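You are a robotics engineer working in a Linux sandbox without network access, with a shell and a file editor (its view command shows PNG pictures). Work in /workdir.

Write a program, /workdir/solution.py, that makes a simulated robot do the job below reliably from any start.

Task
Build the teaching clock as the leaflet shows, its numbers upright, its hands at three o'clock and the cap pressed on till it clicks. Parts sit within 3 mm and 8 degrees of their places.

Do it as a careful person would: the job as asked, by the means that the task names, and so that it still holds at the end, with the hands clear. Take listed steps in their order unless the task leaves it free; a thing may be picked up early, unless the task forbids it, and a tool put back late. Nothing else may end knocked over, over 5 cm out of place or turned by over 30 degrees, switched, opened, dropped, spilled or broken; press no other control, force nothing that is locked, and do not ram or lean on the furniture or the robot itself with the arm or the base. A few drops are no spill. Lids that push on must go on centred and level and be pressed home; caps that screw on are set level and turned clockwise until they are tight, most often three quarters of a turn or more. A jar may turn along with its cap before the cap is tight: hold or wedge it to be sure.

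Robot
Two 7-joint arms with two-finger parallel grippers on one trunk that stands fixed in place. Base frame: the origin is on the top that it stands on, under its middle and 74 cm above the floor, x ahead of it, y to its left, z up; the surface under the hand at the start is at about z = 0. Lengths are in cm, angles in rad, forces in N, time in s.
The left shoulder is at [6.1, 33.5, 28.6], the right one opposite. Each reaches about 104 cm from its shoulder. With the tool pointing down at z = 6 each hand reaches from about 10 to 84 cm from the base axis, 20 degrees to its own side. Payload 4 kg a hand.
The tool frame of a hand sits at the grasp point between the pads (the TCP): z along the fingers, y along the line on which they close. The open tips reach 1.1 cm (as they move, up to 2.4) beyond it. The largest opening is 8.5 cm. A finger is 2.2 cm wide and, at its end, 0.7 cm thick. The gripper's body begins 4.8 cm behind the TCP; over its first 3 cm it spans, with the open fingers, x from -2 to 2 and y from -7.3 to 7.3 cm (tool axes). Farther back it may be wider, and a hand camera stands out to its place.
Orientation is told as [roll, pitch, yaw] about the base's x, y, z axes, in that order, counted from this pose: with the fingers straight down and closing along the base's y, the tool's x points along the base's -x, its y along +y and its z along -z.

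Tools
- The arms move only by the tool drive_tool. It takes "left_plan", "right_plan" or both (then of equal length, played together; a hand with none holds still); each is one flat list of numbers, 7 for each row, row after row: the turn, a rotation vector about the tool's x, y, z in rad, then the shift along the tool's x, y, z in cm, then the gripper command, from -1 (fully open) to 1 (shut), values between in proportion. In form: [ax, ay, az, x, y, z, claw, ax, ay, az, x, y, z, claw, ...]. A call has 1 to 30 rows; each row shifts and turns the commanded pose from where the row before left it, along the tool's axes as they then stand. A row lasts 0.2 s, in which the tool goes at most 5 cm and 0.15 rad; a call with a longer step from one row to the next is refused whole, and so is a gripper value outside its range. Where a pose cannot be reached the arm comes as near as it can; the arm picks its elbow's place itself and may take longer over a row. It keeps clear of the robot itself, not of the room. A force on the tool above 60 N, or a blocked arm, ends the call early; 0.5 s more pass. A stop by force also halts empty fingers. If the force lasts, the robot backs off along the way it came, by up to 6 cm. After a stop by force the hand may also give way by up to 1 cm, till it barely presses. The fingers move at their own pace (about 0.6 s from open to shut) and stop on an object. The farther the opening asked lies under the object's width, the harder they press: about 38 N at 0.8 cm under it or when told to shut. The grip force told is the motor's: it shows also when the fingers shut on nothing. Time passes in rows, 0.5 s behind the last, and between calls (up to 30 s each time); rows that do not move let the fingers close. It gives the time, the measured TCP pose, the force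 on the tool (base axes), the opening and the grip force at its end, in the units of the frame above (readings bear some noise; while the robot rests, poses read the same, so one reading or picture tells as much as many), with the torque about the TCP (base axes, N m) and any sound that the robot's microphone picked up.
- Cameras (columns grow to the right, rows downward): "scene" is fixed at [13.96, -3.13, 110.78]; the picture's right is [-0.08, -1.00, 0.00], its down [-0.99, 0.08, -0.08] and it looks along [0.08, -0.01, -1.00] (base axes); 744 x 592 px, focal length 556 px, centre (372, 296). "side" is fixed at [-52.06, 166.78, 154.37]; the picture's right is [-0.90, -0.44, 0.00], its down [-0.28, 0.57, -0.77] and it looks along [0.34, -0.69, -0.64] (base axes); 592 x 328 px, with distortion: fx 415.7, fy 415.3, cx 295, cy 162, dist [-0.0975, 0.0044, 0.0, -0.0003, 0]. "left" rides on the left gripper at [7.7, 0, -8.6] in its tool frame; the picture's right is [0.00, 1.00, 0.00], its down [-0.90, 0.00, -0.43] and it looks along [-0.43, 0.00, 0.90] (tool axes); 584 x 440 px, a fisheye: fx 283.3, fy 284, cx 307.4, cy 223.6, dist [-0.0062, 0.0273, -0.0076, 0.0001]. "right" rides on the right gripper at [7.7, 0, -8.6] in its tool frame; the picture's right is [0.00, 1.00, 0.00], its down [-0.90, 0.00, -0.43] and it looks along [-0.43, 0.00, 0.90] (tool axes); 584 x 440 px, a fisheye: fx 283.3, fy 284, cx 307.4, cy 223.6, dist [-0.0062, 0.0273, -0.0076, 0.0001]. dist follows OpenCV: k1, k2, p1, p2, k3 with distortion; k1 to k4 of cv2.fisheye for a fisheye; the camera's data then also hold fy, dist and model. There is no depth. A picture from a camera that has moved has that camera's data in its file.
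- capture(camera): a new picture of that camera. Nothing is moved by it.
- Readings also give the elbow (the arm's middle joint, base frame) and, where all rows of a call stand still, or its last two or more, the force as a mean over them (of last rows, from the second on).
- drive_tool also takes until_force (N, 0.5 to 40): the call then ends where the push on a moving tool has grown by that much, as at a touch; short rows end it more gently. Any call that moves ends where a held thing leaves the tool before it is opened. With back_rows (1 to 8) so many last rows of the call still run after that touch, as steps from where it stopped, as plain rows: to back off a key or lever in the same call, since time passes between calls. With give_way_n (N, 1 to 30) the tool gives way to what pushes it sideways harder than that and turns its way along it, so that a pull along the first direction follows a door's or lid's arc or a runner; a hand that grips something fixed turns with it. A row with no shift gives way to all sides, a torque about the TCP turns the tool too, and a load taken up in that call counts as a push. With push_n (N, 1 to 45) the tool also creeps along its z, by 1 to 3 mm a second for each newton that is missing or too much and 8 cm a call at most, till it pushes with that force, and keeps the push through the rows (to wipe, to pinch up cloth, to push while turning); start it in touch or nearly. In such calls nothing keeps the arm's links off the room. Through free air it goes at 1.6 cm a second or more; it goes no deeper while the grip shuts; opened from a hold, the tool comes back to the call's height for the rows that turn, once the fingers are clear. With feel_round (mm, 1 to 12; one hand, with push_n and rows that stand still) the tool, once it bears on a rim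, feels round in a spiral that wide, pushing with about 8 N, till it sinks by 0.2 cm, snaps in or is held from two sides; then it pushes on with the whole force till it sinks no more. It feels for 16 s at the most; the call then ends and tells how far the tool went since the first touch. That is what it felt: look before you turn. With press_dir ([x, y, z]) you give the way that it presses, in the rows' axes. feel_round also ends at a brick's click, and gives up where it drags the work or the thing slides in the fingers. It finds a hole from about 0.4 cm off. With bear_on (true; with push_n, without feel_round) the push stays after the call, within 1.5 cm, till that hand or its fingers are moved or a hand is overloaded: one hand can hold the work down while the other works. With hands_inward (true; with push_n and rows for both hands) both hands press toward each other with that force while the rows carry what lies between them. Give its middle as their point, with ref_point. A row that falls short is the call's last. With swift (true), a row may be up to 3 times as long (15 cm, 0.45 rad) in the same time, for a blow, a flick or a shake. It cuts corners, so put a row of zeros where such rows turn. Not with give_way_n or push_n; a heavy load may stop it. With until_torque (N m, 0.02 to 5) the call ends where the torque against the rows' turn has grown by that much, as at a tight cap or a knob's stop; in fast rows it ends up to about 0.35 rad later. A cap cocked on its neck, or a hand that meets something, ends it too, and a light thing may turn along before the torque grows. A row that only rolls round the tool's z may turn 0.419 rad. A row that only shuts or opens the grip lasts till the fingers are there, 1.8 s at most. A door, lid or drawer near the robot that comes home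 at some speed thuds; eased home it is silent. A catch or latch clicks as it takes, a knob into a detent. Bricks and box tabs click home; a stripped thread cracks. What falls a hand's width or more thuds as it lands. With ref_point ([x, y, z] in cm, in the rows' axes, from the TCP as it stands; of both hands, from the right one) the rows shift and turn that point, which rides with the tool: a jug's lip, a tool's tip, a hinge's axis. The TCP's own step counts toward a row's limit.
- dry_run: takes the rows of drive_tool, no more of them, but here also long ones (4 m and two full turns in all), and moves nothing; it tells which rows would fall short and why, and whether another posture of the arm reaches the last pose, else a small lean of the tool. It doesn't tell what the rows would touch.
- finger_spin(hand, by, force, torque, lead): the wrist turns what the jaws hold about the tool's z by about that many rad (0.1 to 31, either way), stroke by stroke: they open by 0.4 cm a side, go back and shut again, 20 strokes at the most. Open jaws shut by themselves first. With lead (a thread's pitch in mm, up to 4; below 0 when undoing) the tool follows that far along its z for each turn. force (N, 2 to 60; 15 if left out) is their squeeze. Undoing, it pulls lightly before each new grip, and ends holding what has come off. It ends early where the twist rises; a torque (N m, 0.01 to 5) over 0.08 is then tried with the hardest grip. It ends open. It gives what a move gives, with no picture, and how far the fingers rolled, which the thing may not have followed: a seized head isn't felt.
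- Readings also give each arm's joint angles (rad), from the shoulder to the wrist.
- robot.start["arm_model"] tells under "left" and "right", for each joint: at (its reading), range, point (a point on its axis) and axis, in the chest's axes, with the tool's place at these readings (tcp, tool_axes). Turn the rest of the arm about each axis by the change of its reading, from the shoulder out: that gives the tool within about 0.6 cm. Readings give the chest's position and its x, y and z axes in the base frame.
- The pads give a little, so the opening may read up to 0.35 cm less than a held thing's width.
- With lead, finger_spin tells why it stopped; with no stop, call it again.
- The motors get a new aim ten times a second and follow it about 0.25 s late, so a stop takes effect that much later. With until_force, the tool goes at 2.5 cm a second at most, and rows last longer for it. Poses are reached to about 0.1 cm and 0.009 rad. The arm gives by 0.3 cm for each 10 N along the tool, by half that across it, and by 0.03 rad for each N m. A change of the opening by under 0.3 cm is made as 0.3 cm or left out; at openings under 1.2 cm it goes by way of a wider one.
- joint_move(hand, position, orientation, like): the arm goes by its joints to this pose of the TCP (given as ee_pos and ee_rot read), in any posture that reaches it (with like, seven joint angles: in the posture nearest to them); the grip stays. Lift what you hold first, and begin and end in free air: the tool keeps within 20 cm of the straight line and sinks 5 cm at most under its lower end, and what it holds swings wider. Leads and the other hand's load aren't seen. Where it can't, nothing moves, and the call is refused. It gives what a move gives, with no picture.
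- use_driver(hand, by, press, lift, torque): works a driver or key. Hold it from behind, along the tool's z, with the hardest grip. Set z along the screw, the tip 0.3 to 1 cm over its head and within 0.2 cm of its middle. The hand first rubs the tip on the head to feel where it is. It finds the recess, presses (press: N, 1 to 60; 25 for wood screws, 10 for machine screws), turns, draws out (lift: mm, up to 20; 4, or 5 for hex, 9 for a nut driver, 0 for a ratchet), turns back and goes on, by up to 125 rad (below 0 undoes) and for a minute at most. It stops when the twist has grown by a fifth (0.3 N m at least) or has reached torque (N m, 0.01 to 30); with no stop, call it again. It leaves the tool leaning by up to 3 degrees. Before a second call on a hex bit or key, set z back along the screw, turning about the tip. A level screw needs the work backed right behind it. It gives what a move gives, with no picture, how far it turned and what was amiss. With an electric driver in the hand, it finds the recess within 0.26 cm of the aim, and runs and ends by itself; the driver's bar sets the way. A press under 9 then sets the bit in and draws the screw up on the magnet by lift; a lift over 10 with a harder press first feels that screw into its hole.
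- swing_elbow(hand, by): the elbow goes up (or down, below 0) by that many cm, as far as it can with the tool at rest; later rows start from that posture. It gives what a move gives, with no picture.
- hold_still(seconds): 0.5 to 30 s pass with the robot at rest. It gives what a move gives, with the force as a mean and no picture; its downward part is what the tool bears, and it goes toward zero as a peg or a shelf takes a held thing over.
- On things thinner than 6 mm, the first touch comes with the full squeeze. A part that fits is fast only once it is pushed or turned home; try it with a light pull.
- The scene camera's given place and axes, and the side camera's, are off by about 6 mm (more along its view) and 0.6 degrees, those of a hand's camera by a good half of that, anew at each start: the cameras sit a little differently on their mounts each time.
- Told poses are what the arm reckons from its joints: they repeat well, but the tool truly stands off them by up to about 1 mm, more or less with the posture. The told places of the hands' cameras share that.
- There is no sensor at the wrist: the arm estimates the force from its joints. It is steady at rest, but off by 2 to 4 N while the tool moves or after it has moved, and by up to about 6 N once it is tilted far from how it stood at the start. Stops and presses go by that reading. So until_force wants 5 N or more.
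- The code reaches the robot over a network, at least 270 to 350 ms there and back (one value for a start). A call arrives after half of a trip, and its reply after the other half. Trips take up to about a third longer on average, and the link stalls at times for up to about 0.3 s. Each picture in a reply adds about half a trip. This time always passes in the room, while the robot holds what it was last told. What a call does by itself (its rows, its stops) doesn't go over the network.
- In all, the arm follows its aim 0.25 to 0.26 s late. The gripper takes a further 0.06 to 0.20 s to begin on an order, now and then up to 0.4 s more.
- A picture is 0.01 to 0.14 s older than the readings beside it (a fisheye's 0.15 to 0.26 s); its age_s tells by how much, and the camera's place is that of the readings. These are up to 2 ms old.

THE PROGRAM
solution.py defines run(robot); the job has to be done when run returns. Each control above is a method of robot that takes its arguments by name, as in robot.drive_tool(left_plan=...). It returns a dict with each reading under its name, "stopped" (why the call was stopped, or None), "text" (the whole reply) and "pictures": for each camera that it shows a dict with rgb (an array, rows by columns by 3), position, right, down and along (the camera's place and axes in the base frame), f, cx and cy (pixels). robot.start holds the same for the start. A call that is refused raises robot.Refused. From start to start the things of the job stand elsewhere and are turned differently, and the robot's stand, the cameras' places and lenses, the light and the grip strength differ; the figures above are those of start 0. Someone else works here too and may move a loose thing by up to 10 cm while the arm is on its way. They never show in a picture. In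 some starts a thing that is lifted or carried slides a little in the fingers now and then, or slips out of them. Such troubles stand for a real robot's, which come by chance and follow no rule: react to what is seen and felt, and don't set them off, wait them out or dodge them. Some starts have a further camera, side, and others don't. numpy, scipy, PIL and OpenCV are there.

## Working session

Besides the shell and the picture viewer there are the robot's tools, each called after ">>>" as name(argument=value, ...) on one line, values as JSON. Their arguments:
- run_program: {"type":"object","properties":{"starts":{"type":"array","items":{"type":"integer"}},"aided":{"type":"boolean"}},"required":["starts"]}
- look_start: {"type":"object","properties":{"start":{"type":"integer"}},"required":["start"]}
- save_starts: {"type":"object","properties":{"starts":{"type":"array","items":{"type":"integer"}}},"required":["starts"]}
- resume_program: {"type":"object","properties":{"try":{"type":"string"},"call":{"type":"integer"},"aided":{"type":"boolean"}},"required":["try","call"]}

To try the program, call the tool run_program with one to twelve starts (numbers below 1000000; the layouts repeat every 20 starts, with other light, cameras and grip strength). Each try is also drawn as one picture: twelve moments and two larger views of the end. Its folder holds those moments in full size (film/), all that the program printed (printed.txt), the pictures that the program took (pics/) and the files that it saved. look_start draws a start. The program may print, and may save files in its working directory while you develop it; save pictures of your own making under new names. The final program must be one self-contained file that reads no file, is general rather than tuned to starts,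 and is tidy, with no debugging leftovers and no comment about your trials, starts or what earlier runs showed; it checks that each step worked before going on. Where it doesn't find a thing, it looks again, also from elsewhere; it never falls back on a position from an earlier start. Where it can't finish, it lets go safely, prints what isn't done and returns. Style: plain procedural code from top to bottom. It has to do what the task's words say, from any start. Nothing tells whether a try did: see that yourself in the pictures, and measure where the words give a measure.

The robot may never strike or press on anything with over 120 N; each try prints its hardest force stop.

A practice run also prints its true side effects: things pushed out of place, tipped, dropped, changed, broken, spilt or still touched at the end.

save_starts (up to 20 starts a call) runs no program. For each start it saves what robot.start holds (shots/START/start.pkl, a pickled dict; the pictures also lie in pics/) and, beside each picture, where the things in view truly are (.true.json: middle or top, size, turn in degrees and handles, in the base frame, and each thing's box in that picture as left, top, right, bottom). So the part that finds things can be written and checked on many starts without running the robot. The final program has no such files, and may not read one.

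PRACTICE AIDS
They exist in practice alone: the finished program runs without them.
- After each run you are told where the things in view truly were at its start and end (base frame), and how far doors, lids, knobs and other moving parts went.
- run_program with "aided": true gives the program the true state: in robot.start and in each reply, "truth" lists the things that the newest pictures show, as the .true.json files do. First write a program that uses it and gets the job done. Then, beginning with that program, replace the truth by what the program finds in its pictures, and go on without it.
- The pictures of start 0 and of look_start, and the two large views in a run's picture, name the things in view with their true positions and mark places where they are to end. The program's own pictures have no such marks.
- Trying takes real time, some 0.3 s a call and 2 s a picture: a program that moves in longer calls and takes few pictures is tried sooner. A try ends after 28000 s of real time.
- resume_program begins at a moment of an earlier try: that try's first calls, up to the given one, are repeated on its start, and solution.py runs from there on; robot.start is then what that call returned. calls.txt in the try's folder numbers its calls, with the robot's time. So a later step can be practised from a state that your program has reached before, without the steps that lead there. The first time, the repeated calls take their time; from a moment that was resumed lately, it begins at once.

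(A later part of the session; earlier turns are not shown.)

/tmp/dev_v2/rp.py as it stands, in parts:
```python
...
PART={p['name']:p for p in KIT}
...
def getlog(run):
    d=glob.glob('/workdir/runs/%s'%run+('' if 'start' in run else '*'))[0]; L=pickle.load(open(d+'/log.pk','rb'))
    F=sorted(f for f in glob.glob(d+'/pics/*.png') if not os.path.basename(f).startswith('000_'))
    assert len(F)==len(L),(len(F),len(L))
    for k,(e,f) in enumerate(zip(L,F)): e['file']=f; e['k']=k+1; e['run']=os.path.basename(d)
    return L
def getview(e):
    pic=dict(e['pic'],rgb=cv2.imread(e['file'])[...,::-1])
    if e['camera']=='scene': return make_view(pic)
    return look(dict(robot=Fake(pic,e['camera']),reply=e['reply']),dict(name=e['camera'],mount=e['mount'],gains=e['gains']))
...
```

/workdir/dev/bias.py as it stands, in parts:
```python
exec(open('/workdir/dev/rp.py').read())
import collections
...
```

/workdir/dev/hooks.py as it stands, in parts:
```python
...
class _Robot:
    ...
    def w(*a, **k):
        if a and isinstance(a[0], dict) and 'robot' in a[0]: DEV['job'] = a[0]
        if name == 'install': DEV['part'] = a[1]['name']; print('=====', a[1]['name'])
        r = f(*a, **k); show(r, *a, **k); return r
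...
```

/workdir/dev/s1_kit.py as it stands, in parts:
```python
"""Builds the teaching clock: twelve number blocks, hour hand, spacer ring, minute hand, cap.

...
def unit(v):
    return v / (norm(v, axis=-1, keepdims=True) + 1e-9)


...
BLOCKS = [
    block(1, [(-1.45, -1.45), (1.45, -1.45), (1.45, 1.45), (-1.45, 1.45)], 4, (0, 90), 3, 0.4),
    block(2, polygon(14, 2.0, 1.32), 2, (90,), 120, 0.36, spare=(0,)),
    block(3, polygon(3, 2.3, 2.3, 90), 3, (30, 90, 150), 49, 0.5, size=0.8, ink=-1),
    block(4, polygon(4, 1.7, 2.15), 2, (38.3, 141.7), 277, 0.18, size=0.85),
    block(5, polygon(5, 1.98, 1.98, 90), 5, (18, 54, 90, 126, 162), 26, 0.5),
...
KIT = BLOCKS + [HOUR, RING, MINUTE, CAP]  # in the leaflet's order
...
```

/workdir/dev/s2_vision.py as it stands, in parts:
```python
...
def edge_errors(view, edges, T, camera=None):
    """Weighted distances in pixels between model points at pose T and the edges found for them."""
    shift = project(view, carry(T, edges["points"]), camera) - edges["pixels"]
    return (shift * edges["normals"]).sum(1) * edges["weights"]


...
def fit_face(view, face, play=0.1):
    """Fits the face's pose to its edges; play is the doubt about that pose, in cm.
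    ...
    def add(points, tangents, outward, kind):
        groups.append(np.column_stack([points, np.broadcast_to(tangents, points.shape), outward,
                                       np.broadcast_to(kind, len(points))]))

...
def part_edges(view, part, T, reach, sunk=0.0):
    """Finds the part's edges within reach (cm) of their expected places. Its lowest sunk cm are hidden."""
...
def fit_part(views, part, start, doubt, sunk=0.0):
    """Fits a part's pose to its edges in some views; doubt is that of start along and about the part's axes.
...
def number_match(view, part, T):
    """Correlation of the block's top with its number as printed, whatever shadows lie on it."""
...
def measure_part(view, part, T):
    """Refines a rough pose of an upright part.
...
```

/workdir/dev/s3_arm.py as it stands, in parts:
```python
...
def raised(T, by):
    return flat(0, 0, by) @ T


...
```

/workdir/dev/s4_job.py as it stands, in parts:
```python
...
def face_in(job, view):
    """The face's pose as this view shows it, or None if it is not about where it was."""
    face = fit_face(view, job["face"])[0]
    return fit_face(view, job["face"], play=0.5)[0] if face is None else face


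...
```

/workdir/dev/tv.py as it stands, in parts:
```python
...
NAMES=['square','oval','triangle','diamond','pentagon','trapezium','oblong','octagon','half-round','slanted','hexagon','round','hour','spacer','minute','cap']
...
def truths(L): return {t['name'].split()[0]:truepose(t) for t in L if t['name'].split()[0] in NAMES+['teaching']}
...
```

```bash
cd /workdir/dev; cat > /tmp/t9.py <<'EOF'
exec(open('/workdir/dev/rp.py').read())
import collections
Z=collections.defaultdict(list); H=collections.defaultdict(list); S=collections.defaultdict(list); SL=[]
for d in sorted(glob.glob('/workdir/runs/011*')+glob.glob('/workdir/runs/009_start[267]')+glob.glob('/workdir/runs/009_start1[27]')):
    L=getlog(os.path.basename(d)); seen=set()
    for e in L:
        if e['camera']=='scene' or not e['truth']: continue
        t=truths(e['truth']); w=e['who']
        if 'inspect' in w or w.startswith('look<put_in') or w=='look<install':
            v=getview(e); face=face_in(dict(face=e['face']),v)
            if face is None: continue
            for n,p in zip(NAMES[:12],KIT):
                if n in t and abs(t[n][2,3]-1)<.1 and ('inspect' in w or p['name']==e['part']):
                    seat=face@p['seat']; T,rim,_=fit_part([v],p,seat,(.5,.5,.02,.003,.003,.2),1.0); off=inv(seat)@T
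                    lo=raised(seat,-.8); T2,rim2,_=fit_part([v],p,lo,(.5,.5,.02,.003,.003,.2),1.0)
                    S['inspect' in w].append((norm(off[:2,3]),rim,number_match(v,p,T),norm((inv(lo)@T2)[:2,3]),rim2,off[2,3]))
            continue
        kind='held' if 'insert' in w else 'pick' if 'pick' in w else None
        if not kind or (kind,e['part']) in seen or e['part']=='cap': continue
        seen.add((kind,e['part'])); p=PART[e['part']]; n=NAMES[[q['name'] for q in KIT].index(e['part'])]
        tr=[x for x in e['truth'] if x['name'].startswith(n)]
        if n not in t: continue
        v=getview(e); T=t[n]
        if kind=='pick':
            if tr[0]['tilt']==0: Z[p['name']].append(measure_part(v,p,T)[0][2,3]-T[2,3])
        else:
            if tr[0]['tilt']>0: SL.append((d[-7:],n,tr[0]['tilt'])); continue
            face=fit_face(v,e['face'])[0]
            if face is None or 'teaching' not in t: continue
            T=face@inv(t['teaching'])@T; x=unit(v['T'][:2,3]-T[:2,3]); y=np.array([-x[1],x[0]])
            for dz in (.2,.05,.02):
                T2,rim,mk=fit_part([v],p,T,(.5,.5,dz,.01,.01,.2)); err=T2[:3,3]-T[:3,3]; H[dz,p['name']].append((err[:2]@x,err[:2]@y,err[2],rim))
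np.set_printoptions(precision=2)
print('pick z mean',np.array([np.mean(Z[p['name']]) for p in KIT[:-1]])); print('pick z min ',np.array([np.min(Z[p['name']]) for p in KIT[:-1]])); print('pick z max ',np.array([np.max(Z[p['name']]) for p in KIT[:-1]]))
for dz in (.2,.05,.02):
    A=np.vstack([H[dz,p['name']] for p in KIT[:-1]]); print(dz,'rms',np.sqrt((A**2).mean(0)).round(3).tolist(),'rim pct',np.percentile(A[:,3],[0,5,20])); print('   lat',np.array([np.mean(H[dz,p['name']],0)[0] for p in KIT[:-1]]))
for k in S:
    A=np.array(S[k]); print('seat',k,len(A),'lat',np.percentile(A[:,0],[50,95,99,100]),'rim',np.percentile(A[:,1],[0,2,10]),'num',np.percentile(A[:,2],[0,2,10]),'| wrong z lat',np.percentile(A[:,3],[5,25,50]),'rim',np.percentile(A[:,4],[25,50,75]),'z',np.percentile(A[:,5],[0,100]))
print(SL)
EOF
timeout 560 python3 /tmp/t9.py
```

```text
pick z mean [ 0.02 -0.15 -0.04 -0.22  0.05 -0.13 -0.02 -0.14 -0.   -0.06 -0.07 -0.06 -0.06  0.01 -0.1 ]
pick z min  [-0.04 -0.28 -0.15 -0.48 -0.04 -0.25 -0.13 -0.21 -0.09 -0.15 -0.17 -0.21 -0.1  -0.07 -0.14]
pick z max  [ 0.09 -0.09  0.05 -0.11  0.16  0.    0.08 -0.09  0.11  0.01 -0.02  0.   -0.01  0.06 -0.05]
0.2 rms [0.056, 0.043, 0.126, 0.894] rim pct [0.47 0.54 0.81]
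   lat [ 0.   -0.04 -0.   -0.   -0.02 -0.   -0.02 -0.02 -0.06 -0.04 -0.02  0.02 -0.02 -0.03 -0.04]
0.05 rms [0.049, 0.043, 0.043, 0.87] rim pct [0.39 0.52 0.77]
   lat [ 0.02 -0.01  0.    0.02 -0.    0.02 -0.01  0.01 -0.04 -0.01 -0.    0.02  0.01  0.02 -0.03]
0.02 rms [0.05, 0.044, 0.011, 0.857] rim pct [0.42 0.52 0.73]
   lat [ 0.02 -0.    0.    0.03  0.    0.02 -0.01  0.03 -0.03  0.    0.    0.02  0.04  0.04  0.  ]
seat False 132 lat [0.05 0.1  0.12 0.14] rim [0.7  0.75 0.85] num [0.9  0.9  0.91] | wrong z lat [0.1  0.18 0.21] rim [0.4  0.55 0.66] z [-0.01  0.01]
seat True 168 lat [0.06 0.13 0.14 0.16] rim [0.   0.66 0.86] num [0.   0.26 0.89] | wrong z lat [0.08 0.3  0.36] rim [0.76 0.89 0.97] z [-0.01  0.  ]
[('start12', 'square', 1), ('start17', 'diamond', 4), ('start17', 'oblong', 1), ('start17', 'hour', 1), ('_start7', 'diamond', 1), ('start10', 'slanted', 1)]
```

```bash
cd /workdir/dev; cat > /tmp/t10.py <<'EOF'
exec(open('/workdir/dev/rp.py').read())
import collections
D=collections.defaultdict(list)
for d in sorted(glob.glob('/workdir/runs/011*')+glob.glob('/workdir/runs/009_start[267]')+glob.glob('/workdir/runs/009_start1[27]')):
    L=getlog(os.path.basename(d)); seen=set()
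    for e in L:
        if e['camera']=='scene' or not e['truth'] or 'pick' not in e['who'] or e['part'] in seen or e['part'][0]!='b': continue
        seen.add(e['part']); t=truths(e['truth']); p=PART[e['part']]; n=NAMES[[q['name'] for q in KIT].index(e['part'])]
        if n not in t: continue
        v=getview(e); T,rim,mk=fit_part([v],p,t[n],(.5,.5,.005,.003,.003,.2))
        ed=part_edges(v,p,T,.12); ok=ed['weights']>.3; r=edge_errors(v,ed,T)/np.maximum(ed['weights'],1e-6)
        def sens(f): return (edge_errors(v,dict(ed,points=f(ed['points'])),T)/np.maximum(ed['weights'],1e-6)-r)/.01
        tx,ty=sens(lambda P:P+[.01,0,0]),sens(lambda P:P+[0,.01,0]); sx,sy=sens(lambda P:P*[1.01,1,1]),sens(lambda P:P*[1,1.01,1]); m=ed['is_mark']
        A=np.stack([tx,ty,sx*~m,sy*~m,sx*m,sy*m,m*1.,ty*m,tx*m],1)[ok]
        x=least_squares(lambda x:A@x+r[ok],np.zeros(9),loss='cauchy',f_scale=.5).x
        D[p['name']].append(x[[2,3,4,5,8,7]])
np.set_printoptions(precision=3)
print('outline sx sy | number sx sy | number dx dy')
for p in BLOCKS: print(p['name'],np.median(D[p['name']],0),np.std(D[p['name']],0)[:2])
EOF
timeout 560 python3 /tmp/t10.py
```

```text
outline sx sy | number sx sy | number dx dy
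block 1 [ 0.004  0.004 -0.012  0.017 -0.026  0.026] [0.006 0.007]
block 2 [-0.012 -0.006 -0.005 -0.002 -0.02  -0.024] [0.004 0.006]
block 3 [ 0.007 -0.015 -0.014 -0.002 -0.037  0.023] [0.005 0.011]
block 4 [-0.016 -0.019  0.006  0.003 -0.001  0.009] [0.01  0.009]
block 5 [-0.002  0.015  0.009  0.002 -0.015  0.029] [0.007 0.009]
block 6 [-0.001 -0.008 -0.01  -0.011 -0.029 -0.006] [ 947.246 3736.538]
block 7 [-0.011  0.004  0.025  0.017 -0.001  0.002] [0.008 0.004]
block 8 [-0.014 -0.002 -0.008 -0.015 -0.016  0.024] [0.007 0.014]
block 9 [ 0.005 -0.002 -0.01  -0.012 -0.007 -0.005] [0.02 0.12]
block 10 [-0.002 -0.001 -0.011 -0.006 -0.009  0.025] [0.004 0.004]
block 11 [-0.009  0.001 -0.01  -0.007 -0.011  0.007] [0.004 0.005]
block 12 [-0.003 -0.011  0.007  0.005 -0.01  -0.006] [0.006 0.006]
```

```bash
cd /workdir; ls; ls dev; wc -l dev/*.py; cat dev/build.sh
```

```text
dev
pics
runs
shots
solution.py
start0
base.py
bias.py
build.sh
calib0.py
cam.py
data.py
ed.py
ev.sh
glyph.py
glyph2.py
gt.py
hooks.py
ink.pk
ins.py
kin.py
kin2.py
lg.sh
mont.py
rp.py
s1_kit.py
s2_vision.py
s3_arm.py
s4_job.py
shapes.py
tv.py
   36 dev/base.py
   29 dev/bias.py
   53 dev/calib0.py
   21 dev/cam.py
   28 dev/data.py
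    9 dev/ed.py
   43 dev/glyph.py
   16 dev/glyph2.py
   10 dev/gt.py
   79 dev/hooks.py
    9 dev/ins.py
   23 dev/kin.py
   24 dev/kin2.py
    8 dev/mont.py
   24 dev/rp.py
  180 dev/s1_kit.py
  453 dev/s2_vision.py
  343 dev/s3_arm.py
  478 dev/s4_job.py
    7 dev/shapes.py
   19 dev/tv.py
 1892 total
#!/bin/sh
cd /workdir/dev
cat s1_kit.py s2_vision.py s3_arm.py s4_job.py > ../solution.py
[ "$1" = final ] || cat hooks.py $1 >> ../solution.py
python3 -m py_compile ../solution.py && wc -l ../solution.py; rm -rf ../__pycache__
```

```bash
cd /workdir; cat dev/s1_kit.py
```

```text
"""Builds the teaching clock: twelve number blocks, hour hand, spacer ring, minute hand, cap.

Lengths are in cm, angles in rad, poses are 4 x 4 matrices in the base frame.
A part's frame lies in its underside: x to the right of its number (along a hand), z up.
The face's frame lies on the table under the pin: x toward three o'clock, y toward twelve.
"""
from collections import defaultdict

import cv2
import numpy as np
from numpy.linalg import inv, norm
from scipy.optimize import least_squares
from scipy.spatial.transform import Rotation


class Trouble(Exception):
    """A step could not be done."""


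# ---------------------------------------------------------------- geometry

def pose(at=(0, 0, 0), turn=(0, 0, 0)):
    T = np.eye(4)
    T[:3, :3] = Rotation.from_rotvec(turn).as_matrix()
    T[:3, 3] = at
    return T


def flat(x, y, z, yaw=0.0):
    return pose((x, y, z), (0, 0, yaw))


def carry(T, points):
    return points @ T[:3, :3].T + T[:3, 3]


def turn_of(T):
    return Rotation.from_matrix(T[:3, :3]).as_rotvec()


def yaw_of(T):
    return np.arctan2(T[1, 0], T[0, 0])


def tilt_of(T):
    return np.arccos(np.clip(T[2, 2], -1, 1))


def level(T):
    """The pose that T takes when it is stood upright by the shortest turn."""
    return flat(*T[:3, 3], yaw_of(pose(turn=unit(np.cross(T[:3, 2], (0, 0, 1))) * tilt_of(T)) @ T))


def wrap(angle):
    return (angle + np.pi) % (2 * np.pi) - np.pi


def unit(v):
    return v / (norm(v, axis=-1, keepdims=True) + 1e-9)


def lifted(points, z):
    return np.concatenate([points, np.broadcast_to(z, points.shape[:-1])[..., None]], -1)


def polygon(sides, a, b, first=0.0):
    t = np.radians(first) + 2 * np.pi * np.arange(sides) / sides
    return np.stack([a * np.cos(t), b * np.sin(t)], 1)


def along(loops, spacing):
    """Evenly spaced points on closed loops, with the normals to the right of their way."""
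    points, normals = [np.zeros((0, 2))], [np.zeros((0, 2))]
    for loop in loops:
        edges = np.roll(loop, -1, 0) - loop
        ends = np.cumsum(norm(edges, axis=1))
        s = np.arange(spacing / 2, ends[-1], spacing)
        k = np.searchsorted(ends, s)
        points.append(loop[k] + edges[k] - unit(edges[k]) * (ends[k] - s)[:, None])
        normals.append(unit(edges[k])[:, ::-1] * [1, -1])
    return np.vstack(points), np.vstack(normals)


# ---------------------------------------------------------------- the kit

FACE_RADIUS, FACE_TOP, DIAL_RADIUS, PIN_TOP = 14.0, 2.0, 7.8, 5.8
POCKET_RING, POCKET_FLOOR, TRAY_FLOOR, BEVEL = 10.6, 1.0, 0.4, 0.1

# Outlines of the printed figures in 0.1 mm, the ink on the left; a slash begins a hole.
FIGURES = {
    "0": "-2,72 -26,65 -39,50 -46,25 -47,-12 -44,-34 -31,-58 -15,-69 5,-71 26,-65 41,-47 48,-19 "
         "49,17 45,41 36,58 20,70 / 0,50 15,44 21,15 19,-30 14,-43 2,-48 -11,-44 -18,-24 -17,30 -11,44",
    "1": "-7,70 -42,48 -42,27 -8,47 -8,-48 -44,-48 -44,-69 52,-69 52,-48 20,-48 20,70",
    "2": "-32,64 -46,46 -47,33 -23,31 -12,46 1,49 13,43 16,29 8,14 -40,-30 -50,-49 -50,-69 47,-69 "
         "47,-46 -17,-46 -6,-31 15,-14 39,12 45,28 41,52 28,65 8,72 -12,72",
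    "3": "-6,72 -21,69 -35,61 -47,36 -23,34 -14,48 0,52 15,47 20,35 17,21 8,14 -13,12 -13,-9 8,-11 "
         "22,-24 21,-39 13,-48 1,-50 -15,-47 -25,-32 -50,-35 -41,-56 -28,-66 -11,-71 13,-71 36,-62 "
         "48,-44 49,-27 43,-12 24,2 41,17 46,40 40,56 29,66 15,71",
    "4": "5,70 -53,-20 -53,-41 10,-41 10,-69 36,-69 36,-41 55,-41 55,-20 36,-20 36,70 "
         "/ 10,38 10,-20 -29,-20",
    "5": "-41,70 -45,-8 -22,-8 -7,1 7,0 17,-9 21,-26 16,-41 2,-48 -12,-46 -24,-32 -50,-35 -46,-50 "
         "-36,-62 -19,-70 10,-71 35,-58 46,-42 49,-24 41,6 22,21 7,24 -19,17 -16,49 40,49 40,70",
    "6": "-4,72 -27,62 -39,44 -47,15 -48,-20 -42,-41 -29,-60 -13,-69 5,-71 26,-65 39,-54 46,-41 49,-17 "
         "41,6 25,19 3,21 -19,10 -16,35 -5,47 9,48 21,36 45,40 40,54 28,66 13,71 "
         "/ -2,0 11,-3 20,-17 19,-36 5,-48 -10,-44 -17,-28 -16,-10",
    "7": "-47,70 -47,48 19,48 -7,5 -22,-30 -28,-69 0,-69 7,-23 20,8 46,48 46,70",
    "8": "0,72 -19,69 -33,62 -43,49 -46,36 -42,19 -27,3 -46,-13 -49,-40 -35,-62 -10,-71 14,-70 34,-62 "
         "48,-39 45,-13 26,3 41,18 45,36 40,54 24,68 / -9,-7 6,-7 17,-15 19,-36 10,-49 -10,-49 "
         "-20,-38 -20,-19 / -8,52 7,52 16,41 15,23 5,14 -8,14 -17,24 -17,42",
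    "9": "3,72 -18,69 -31,63 -43,50 -49,30 -45,4 -32,-14 -15,-21 0,-20 20,-10 14,-39 1,-48 -12,-46 "
         "-21,-34 -45,-38 -35,-60 -10,-71 9,-70 30,-57 42,-38 48,-12 47,18 39,48 22,67 "
         "/ -7,49 9,47 18,33 19,19 11,4 0,0 -12,3 -21,20 -18,38",
}


def printed(number, size):
    text = str(number)
    return [(np.array([p.split(",") for p in loop.split()], float)
             + [110.5 * (i - (len(text) - 1) / 2), 1.5]) * [0.0102, 0.01] * size
            for i, figure in enumerate(text) for loop in FIGURES[figure].split("/")]


def pinches(outline, directions, cost=0.0):
    """Places for the fingers, for closing directions in degrees; poor places have a cost."""
    found = []
    for angle in np.radians(np.add.outer(directions, (0, 180)).ravel()):
        spread = outline @ [np.cos(angle), np.sin(angle)]
        touched = [outline[abs(spread - end) < 0.03].mean(0) for end in (spread.min(), spread.max())]
        found.append(dict(angle=angle, middle=np.mean(touched, 0), width=np.ptp(spread), cost=cost))
    return found


def block(number, outline, turns, grips, hue, saturation, size=1.0, ink=1, spare=()):
    """turns: the outline's symmetry; grips, spare: good and poor closing directions; ink: white 1, black -1."""
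    outline, hour = np.array(outline, float), number * np.pi / 6
    return dict(name=f"block {number}", kind="block", outline=outline, height=2.4, shoulder=BEVEL, turns=turns,
                hue=hue, saturation=saturation, ink=ink, marks=printed(number, size), bore=[],
                pinches=pinches(outline, grips) + pinches(outline, spare, 1.0), grip_height=0.95, mouth=FACE_TOP,
                seat=flat(POCKET_RING * np.sin(hour), POCKET_RING * np.cos(hour), POCKET_FLOOR))


def pin_part(name, kind, outline, height, seat, hue, saturation):
    bore, blade = [polygon(24, 0.47, 0.47)], np.array([(3.7, -0.66), (3.7, 0.66)])
    places = (pinches(outline, range(0, 180, 15)) if kind == "round"
              else pinches(outline, [90]) + pinches(blade, [90], 1.5))
    return dict(name=name, kind=kind, outline=outline, height=height, shoulder=BEVEL, turns=1,
                hue=hue, saturation=saturation, ink=0, marks=bore, bore=bore,
                pinches=places, grip_height=0.12, mouth=PIN_TOP, seat=seat)


def hand_outline(length):
    side = np.vstack([[(length - 1.2, 0.6)], polygon(36, 1.8, 1.8, 5)[2:16], [(-3.1, 0.87)]])
    return np.vstack([[(length, 0)], side, side[::-1] * [1, -1]])


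BLOCKS = [
    block(1, [(-1.45, -1.45), (1.45, -1.45), (1.45, 1.45), (-1.45, 1.45)], 4, (0, 90), 3, 0.4),
    block(2, polygon(14, 2.0, 1.32), 2, (90,), 120, 0.36, spare=(0,)),
    block(3, polygon(3, 2.3, 2.3, 90), 3, (30, 90, 150), 49, 0.5, size=0.8, ink=-1),
    block(4, polygon(4, 1.7, 2.15), 2, (38.3, 141.7), 277, 0.18, size=0.85),
    block(5, polygon(5, 1.98, 1.98, 90), 5, (18, 54, 90, 126, 162), 26, 0.5),
    block(6, [(-2, -1.3), (2, -1.3), (1.1, 1.3), (-1.1, 1.3)], 1, (90,), 218, 0.25, spare=(0,)),
    block(7, [(-1.1, -1.85), (1.1, -1.85), (1.1, 1.85), (-1.1, 1.85)], 2, (0, 90), 330, 0.1, ink=-1),
    block(8, polygon(8, 1.87, 1.87, 22.5), 8, (0, 45, 90, 135), 185, 0.35),
    block(9, polygon(16, 2.1, 2.7)[:9] - [0, 1.2], 1, (90,), 3, 0.35, spare=(0,)),
    block(10, [(-2.1, -1.2), (1.1, -1.2), (2.1, 1.2), (-1.1, 1.2)], 2, (90, 157.4), 122, 0.36, size=0.85),
    block(11, polygon(6, 1.98, 1.98), 6, (30, 90, 150), 26, 0.5, size=0.85),
    block(12, polygon(16, 1.75, 1.75), 16, np.arange(11.25, 180, 22.5), 218, 0.25, size=0.85),
]
HOUR = pin_part("hour hand", "hand", hand_outline(5.8), 1.0, flat(0, 0, FACE_TOP), 3, 0.35)
RING = pin_part("spacer ring", "round", polygon(36, 1.6, 1.6), 0.8, flat(0, 0, FACE_TOP + 1.0), None, 0)
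MINUTE = pin_part("minute hand", "hand", hand_outline(8.4), 1.0, flat(0, 0, FACE_TOP + 1.8, np.pi / 2), 218, 0.25)
CAP = pin_part("cap", "round", polygon(36, 1.3, 1.3), 1.6, flat(0, 0, FACE_TOP + 2.8), 49, 0.5)
CAP.update(marks=[], shoulder=0.45, grip_height=0.35)
KIT = BLOCKS + [HOUR, RING, MINUTE, CAP]  # in the leaflet's order


def underside(part, T):
    """The height of the part's lowest point."""
    return min(carry(T, lifted(part["outline"], z))[:, 2].min() for z in (0.0, part["height"]))
```

```bash
cd /workdir; cat dev/s3_arm.py
```

```text
# ---------------------------------------------------------------- the arms

FULL_GAP, PAD_HALF_WIDTH, TRAVEL_HEIGHT = 8.5, 1.1, 14.0
CAMERA = np.array([7.7, 0.0, -8.6])
DOWN = pose(turn=(0, np.pi, 0))
SWIVELS = np.radians([40, 30, 50, 20, 60, 10])


def tool_pose(at, yaw, pitch):
    """Fingers down, then leaning by pitch about their closing line, the wrist away from the camera."""
    return flat(*at, yaw) @ pose(turn=(0, pitch, 0)) @ DOWN


def raised(T, by):
    return flat(0, 0, by) @ T


def between(start, goal, share):
    T = start @ pose(turn=turn_of(inv(start) @ goal) * share)
    T[:3, 3] += (goal[:3, 3] - start[:3, 3]) * share
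    return T


def tip_reach(gap):
    """How far the finger tips stand beyond the TCP; they swing on an arc."""
    return np.sqrt(5.715 ** 2 - (gap / 2 - 0.49) ** 2) - 3.2


def gripper_boxes(gap):
    """Low and high corners of boxes around pads, linkage, body and camera, in the tool frame."""
    half, tip = gap / 2, tip_reach(gap)
    finger = np.array([[(-1.1, half, tip - 1.9), (1.1, half + 0.8, tip)],
                       [(-1.1, half, tip - 3.9), (1.1, half + 1.2, tip - 1.9)],
                       [(-2.0, min(half, 1.2), -7.8), (2.0, half + 3.1, tip - 3.9)]])
    rest = [[(-3.2, -4.3, -9), (3.2, 4.3, -5.5)], [(-4.6, -4.6, -32), (4.6, 4.6, -9)], [(4, -2.5, -12), (10, 2.5, -7)]]
    return np.vstack([finger, np.sort(finger * [1, -1, 1], 1), rest])


def clearance(T, gap, spheres):
    """The least distance from the gripper at pose T to spheres (x, y, z, radius)."""
    boxes = gripper_boxes(gap)
    local = carry(inv(T), spheres[:, :3])[:, None]
    outside = np.maximum(np.maximum(boxes[:, 0] - local, local - boxes[:, 1]), 0)
    return (norm(outside, axis=2).min(1) - spheres[:, 3]).min(initial=np.inf)


def make_arm(start, name):
    """Reads an arm's build from its model by turning every joint back to zero."""
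    told, chest = start["arm_model"][name], np.array(start["chest axes"]).T
    points = np.array(told["point"] + [told["tcp"]]) @ chest.T + start["chest position"]
    axes, tool = np.array(told["axis"]) @ chest.T, chest @ np.array(told["tool_axes"]).T
    for j, angle in enumerate(told["at"]):
        back = Rotation.from_rotvec(-angle * unit(axes[j])).as_matrix()
        points[j + 1:] = (points[j + 1:] - points[j]) @ back.T + points[j]
        axes[j + 1:] = axes[j + 1:] @ back.T
        tool = back @ tool
    return dict(name=name, side=np.sign(points[0, 1]), shoulder=np.r_[points[0, :2], points[1, 2]],
                lengths=np.diff(points[[1, 3, 5, 7], 2]), tool=tool, limits=np.array(told["range"]),
                signs=np.where(abs(axes[:, 2]) > 0.5, np.sign(axes[:, 2]), 1),
                aim=None, gap=FULL_GAP, mount=np.eye(4), gains=1.0, parked=False)


def zyz_angles(R):
    return np.stack([np.arctan2(R[:, 1, 2], R[:, 0, 2]), np.arccos(np.clip(R[:, 2, 2], -1, 1)),
                     np.arctan2(R[:, 2, 1], -R[:, 2, 0])], 1)


def postures(arm, T):
    """Joint angles for a tool pose, one row for each outward swivel of the elbow."""
    upper, fore, hand = arm["lengths"]
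    span = T[:3, 3] - hand * T[:3, 2] - arm["shoulder"]
    length, ahead = norm(span), unit(span)
    up = unit(np.array([0, 0, 1]) - ahead * ahead[2])
    out = np.outer(np.cos(SWIVELS), up) + np.outer(np.sin(SWIVELS), np.cross(up, ahead)) * arm["side"]
    cosine = np.clip((upper ** 2 + length ** 2 - fore ** 2) / (2 * upper * length), -0.9999, 0.9999)
    u = cosine * ahead + np.sqrt(1 - cosine ** 2) * out
    f = unit(span - upper * u)
    hinge = unit(np.cross(u, f))
    wrist = np.stack([np.cross(hinge, f), hinge, f], 1) @ T[:3, :3] @ arm["tool"].T
    return arm["signs"] * np.column_stack([zyz_angles(np.stack([np.cross(hinge, u), hinge, u], 2)),
                                           np.arccos((u * f).sum(1)), zyz_angles(wrist)])


def best_posture(arm, path):
    """The swivel that takes the arm along these poses best, and its leeway to the joint limits."""
    joints = np.array([postures(arm, T) for T in path])
    room = np.minimum(joints - arm["limits"][:, 0], arm["limits"][:, 1] - joints) * [1, 1, 1, 4, 1, 2, 1]
    leeway = np.minimum(room.min((0, 2)), 0.35)
    leeway[abs(np.diff(joints, axis=0)).max((0, 2), initial=0) > 2.5] = -1
    swivel = np.argmax(leeway - 0.02 * np.arange(len(SWIVELS)))
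    return swivel, leeway[swivel]


def reading(job, arm, key):
    return np.array(job["reply"][f"{arm['name']}_{key}"], float)


def twist(job, arm, T, swivel):
    """How far the last joint has to roll to get to this pose."""
    return abs(postures(arm, T)[swivel, 6] - reading(job, arm, "joint angles")[6])


def tcp(job, arm):
    turn = Rotation.from_euler("xyz", reading(job, arm, "ee_rot")).as_rotvec()
    return pose(reading(job, arm, "ee_pos"), turn) @ DOWN


def aim_of(job, arm):
    """The commanded pose, from which the next rows count."""
    return tcp(job, arm) if arm["aim"] is None else arm["aim"]


def rows_along(start, path, gap, step):
    rows = []
    for goal in path:
        turn, shift = turn_of(inv(start) @ goal), goal[:3, 3] - start[:3, 3]
        count = int(max(norm(shift), norm(turn) * 30) / step) + 1
        rows += [[*turn / count, *shift / count @ between(start, goal, k / count)[:3, :3], 1 - 2 * gap / FULL_GAP]
                 for k in range(count)]
        start = goal
    return np.array(rows)


def arrived(job, arm, goal):
    """Notes what the last call heard and where the next one starts from; tells whether it got to goal."""
    reply, off = job["reply"], inv(goal) @ tcp(job, arm)
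    good = not reply["stopped"] and norm(off[:3, 3]) < 0.5 and norm(turn_of(off)) < 0.04
    pressing = not reply["stopped"] and norm(reading(job, arm, "wrist_force")) > 6
    arm["aim"], arm["parked"] = goal if pressing or good and norm(off[:3, 3]) < 0.25 else None, False
    job["sounds"] += str(reply.get("heard", ""))
    return good


def drive(job, arm, path, step=4.0, **options):
    """Moves the tool along straight lines, step cm a row. Tells whether it got to the last pose."""
    rows = rows_along(aim_of(job, arm), path, arm["gap"], step)
    for first in range(0, len(rows), 30):
        plan = {f"{arm['name']}_plan": rows[first:first + 30].ravel().tolist()}
        job["reply"] = job["robot"].drive_tool(**plan, **options)
        if job["reply"]["stopped"]:
            break
    return arrived(job, arm, path[-1])


def feel_in(job, arm, force):
    """Feels round for the opening under the held part and pushes the part down into it."""
    here = aim_of(job, arm)
    drive(job, arm, [here] * 3, push_n=force, feel_round=3, press_dir=(-here[2, :3]).tolist())
    arm["aim"] = None


def in_reach(job, arm, path):
    rows = rows_along(aim_of(job, arm), path, arm["gap"], 12.0)
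    return "fall short" not in job["robot"].dry_run(**{f"{arm['name']}_plan": rows.ravel().tolist()})["text"]


def set_gap(job, arm, gap):
    """Opens or shuts the fingers and gives the opening that they come to."""
    arm["gap"] = min(gap, FULL_GAP)
    drive(job, arm, [aim_of(job, arm)])
    return float(reading(job, arm, "finger_gap"))


def rise(job, arm, height):
    here = aim_of(job, arm)
    if here[2, 3] < height - 0.5:
        drive(job, arm, [raised(here, height - here[2, 3])])


def travel(job, arm, goal, swivel):
    """Goes up, across by the joints and down to a pose in free air. Tells whether it got there."""
    rise(job, arm, TRAVEL_HEIGHT)
    above = raised(goal, max(TRAVEL_HEIGHT - goal[2, 3], 0))
    joints = np.clip(postures(arm, above)[swivel], *arm["limits"].T)
    try:
        job["reply"] = job["robot"].joint_move(
            hand=arm["name"], position=above[:3, 3].tolist(), like=joints.tolist(),
            orientation=Rotation.from_matrix((above @ DOWN)[:3, :3]).as_euler("xyz").tolist())
    except job["robot"].Refused:
        return False
    settled = above[2, 3] == goal[2, 3] and abs(reading(job, arm, "finger_gap") - arm["gap"]) < 0.3
    return arrived(job, arm, above) and (settled or drive(job, arm, [goal]))


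def park(job, arm):
    if not arm["parked"]:
        spot = tool_pose((30, 50 * arm["side"], 20), 0.7 * arm["side"], 0.3)
        arm["parked"] = travel(job, arm, spot, 0)


def take_turn(job, arm):
    """Gets the other arm out of the way."""
    for other in job["arms"]:
        if other is not arm:
            park(job, other)


def look(job, arm):
    """A view from a hand's camera, in which the gripper is marked as hiding what is behind it."""
    picture = job["robot"].capture(camera=arm["name"])["pictures"][arm["name"]]
    view = make_view(picture, arm["mount"], arm["gains"])
    edges = np.array([c for c in np.ndindex(5, 5, 5) if sum(i % 4 > 0 for i in c) < 2]) / 4
    covered = np.zeros((7, *view["free"].shape), np.uint8)
    for canvas, (low, high) in zip(covered, gripper_boxes(reading(job, arm, "finger_gap"))):
        pixels = project(view, carry(tcp(job, arm), low - 0.03 + edges * (high - low + 0.06)))
        cv2.fillConvexPoly(canvas, cv2.convexHull(np.round(pixels).astype(np.int32)), 1)
    dark = cv2.dilate(np.uint8((view["image"].max(2) < 0.3) & (np.ptp(view["image"], axis=2) < 0.08)), None, iterations=2)
    rows, columns = np.indices(dark.shape)
    beyond_lens = np.hypot(columns - view["centre"][0], rows - view["centre"][1]) > 1.05 * view["focal"][0]
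    view["free"][covered[[0, 1, 3, 4]].any(0) | covered.any(0) & (dark > 0) | beyond_lens] = 0
    return view


# ---------------------------------------------------------------- choosing a grip

def spheres_at(points, radius):
    points = np.reshape(points, (-1, 3))
    return np.column_stack([points, np.full(len(points), radius)])


def surroundings(job, arm):
    """The robot's posts, the parked arm, the leaflet and the wall behind it, as spheres with a margin."""
    posts = [(*other["shoulder"][:2], z) for other in job["arms"] for z in range(0, 34, 3)]
    mast = [(-2, 0, z) for z in range(0, 45, 3)]
    parked = np.linspace((30, -50 * arm["side"], 22), (37, -56 * arm["side"], 48), 6)
    leaflet = [(y, 16 + 0.566 * z, z) for y in range(-22, 23, 2) for z in range(0, 28, 2)]
    wall = [(y, 33, z) for y in range(-90, 91, 4) for z in range(0, 48, 4)]
    behind = carry(job["backdrop"], np.array(leaflet + wall)) if "backdrop" in job else []
    return np.vstack([spheres_at(posts, 7.0), spheres_at(mast, 6.0), spheres_at(parked, 11.0), spheres_at(behind, 2.0)])


def other_parts(job, part):
    return [(other, job["poses"][other["name"]]) for other in KIT if other is not part and other["name"] in job["poses"]]


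def things_around(job, part):
    """Points on the pin and on all parts but this one."""
    points = [carry(job["face"], np.array([(x, y, z) for x, y in polygon(6, 0.4, 0.4) for z in (3, 4, 5, PIN_TOP)]))]
    for other, T in other_parts(job, part):
        rim, top = along([other["outline"]], 0.4)[0], other["height"]
        points += [carry(T, lifted(loop, z)) for loop, z in ((rim, 0.0), (rim, top / 2), (rim, top), (rim[::2] / 2, top))]
    return spheres_at(np.vstack(points), 0.0)


def headroom(job, T, gap):
    """How far the gripper at pose T stays above the face and the table."""
    boxes = gripper_boxes(gap)
    corners = carry(T, np.vstack([np.where(ends, boxes[:, 1], boxes[:, 0]) for ends in np.ndindex(2, 2, 2)]))
    over_face = norm(corners[:, :2] - job["face"][:2, 3], axis=1) < FACE_RADIUS
    return (corners[:, 2] - FACE_TOP * over_face).min()


def on_pin(job, part, T):
    return part["kind"] != "block" and norm(T[:2, 3] - job["face"][:2, 3]) < 0.5 and tilt_of(T) < 0.1


def route(job, part, start, goal):
    """The part's poses on its way: just high enough to clear what lies between, or round the pin."""
    poses = [between(start, goal, share) for share in np.linspace(0, 1, 5)]
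    if on_pin(job, part, start) and on_pin(job, part, goal):
        return poses
    things, line = things_around(job, part), np.linspace(start[:2, 3], goal[:2, 3], 40)
    near = norm(things[:, None, :2] - line, axis=2).min(1) < norm(part["outline"], axis=1).max() + 1.5
    height = max(things[near, 2].max(initial=0), underside(part, start) + 1.5, goal[2, 3], FACE_TOP + 0.7) + 0.8
    return [raised(T, height - underside(part, T)) for T in poses]


def grips_on(job, part):
    """Every way for a hand to hold the part, with the tool's pose in the part's frame."""
    grips = []
    for arm in job["arms"]:
        for index, pinch in enumerate(part["pinches"]):
            for pitch in np.round(np.arange(-0.45, 1.21, 0.15), 2):
                offset, side = 0.7 * np.sin(pitch), (part["name"], arm["name"], index)
                height = part["grip_height"] + (PAD_HALF_WIDTH - abs(offset)) * abs(np.sin(pitch))
                tips = tool_pose((*pinch["middle"], height), pinch["angle"] - np.pi / 2, pitch)
                dislike = 3 * abs(pitch - (0.3 if part["kind"] == "block" else 0.15)) + (pitch < -0.1) + pinch["cost"]
                grips.append(dict(arm=arm, grip=tips @ pose((offset, 0, -tip_reach(pinch["width"]))),
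                                  width=pinch["width"], dislike=dislike, side=side, way=(*side, pitch)))
    return grips


def plan_moves(job, part, start, goal, grips):
    """Those grips that take a part from start to goal, as plans, the best first."""
    path = [start, *route(job, part, start, goal), goal]
    things = things_around(job, part)
    near = [things[(norm(things[:, :2] - T[:2, 3], axis=1) < 16) & (things[:, 2] > underside(part, T) + 0.05)] for T in path]
    rooms = {arm["name"]: surroundings(job, arm) for arm in job["arms"]}
    plans = []
    for grip in grips:
        arm, width, tools = grip["arm"], grip["width"], [T @ grip["grip"] for T in path]
        slope, lean = abs(tools[0][2, 1]), np.pi - tilt_of(tools[0])
        low = min(headroom(job, T, width) for T in (tools[0], tools[-1]))
        if job["failures"][grip["way"]] or slope > 0.55 or lean > 1.25 or low < -0.2 * part["height"]:
            continue
        swivel, leeway = best_posture(arm, tools)
        if leeway < 0.08:
            continue
        free = min(clearance(T, width, points) for T, points in zip(tools, near))
        if free < 0.28 or min(clearance(T, width + 1.4, rooms[arm["name"]]) for T in tools) < 0:
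            continue
        setbacks = job["failures"][grip["side"]]
        cost = (grip["dislike"] + setbacks + 4 * slope + lean - 2 * min(low, 0) - 3 * leeway - 2 * min(free, 1.0)
                + 0.08 * twist(job, arm, tools[0], swivel) + 0.03 * norm(start[:3, 3] - arm["shoulder"]))
        plans.append(dict(grip, start=start, goal=goal, swivel=swivel, cost=cost,
                          opening=width + np.clip(2 * free - 0.6, 0.5, 1.4 if setbacks < 0.95 else 0.6)))
    return sorted(plans, key=lambda plan: plan["cost"])


def seat_for(job, part, start):
    """The part's pose in the clock; a round part keeps the turn that it has."""
    seat = job["face"] @ part["seat"]
    return flat(*seat[:3, 3], yaw_of(level(start))) if part["kind"] == "round" else seat


def rest_poses(job, part, start):
    """Free places on the dial where a part can stand for a while, those with the least turn first."""
    rim, things = along([part["outline"]], 0.4)[0], things_around(job, part)
    middle = (rim.min(0) + rim.max(0)) / 2
    spots = carry(job["face"], lifted(polygon(8, 5, 5), FACE_TOP))
    for turn in np.radians([0, 45, -45, 90, -90, 135, -135, 180]):
        for spot in sorted(spots, key=lambda spot: norm(spot - start[:3, 3])):
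            T = flat(*spot, yaw_of(level(start)) + turn) @ flat(*-middle, 0)
            points = carry(T, lifted(rim, 0.0))[:, :2]
            if (norm(points - job["face"][:2, 3], axis=1).max() < DIAL_RADIUS + 0.4
                    and norm(points[:, None] - things[:, :2], axis=2).min() > 0.8):
                yield T


def plan_rest(job, part, onward):
    """A plan that stands the part on the dial, if onward so that it can go on to its seat; or None."""
    start, seat, choices = job["poses"][part["name"]], job["face"] @ part["seat"], []
    onward = onward and part["kind"] != "round"
    at_start, at_seat = (plan_moves(job, part, T, T, grips_on(job, part)) for T in (start, seat))
    for rest in rest_poses(job, part, start) if at_start and (at_seat or not onward) else ():
        plans = plan_moves(job, part, start, rest, at_start)
        if plans and (not onward or plan_moves(job, part, rest, seat, at_seat)):
            choices.append(plans[0])
        if len(choices) == 10:
            break
    return min(choices, key=lambda plan: plan["cost"], default=None)
```

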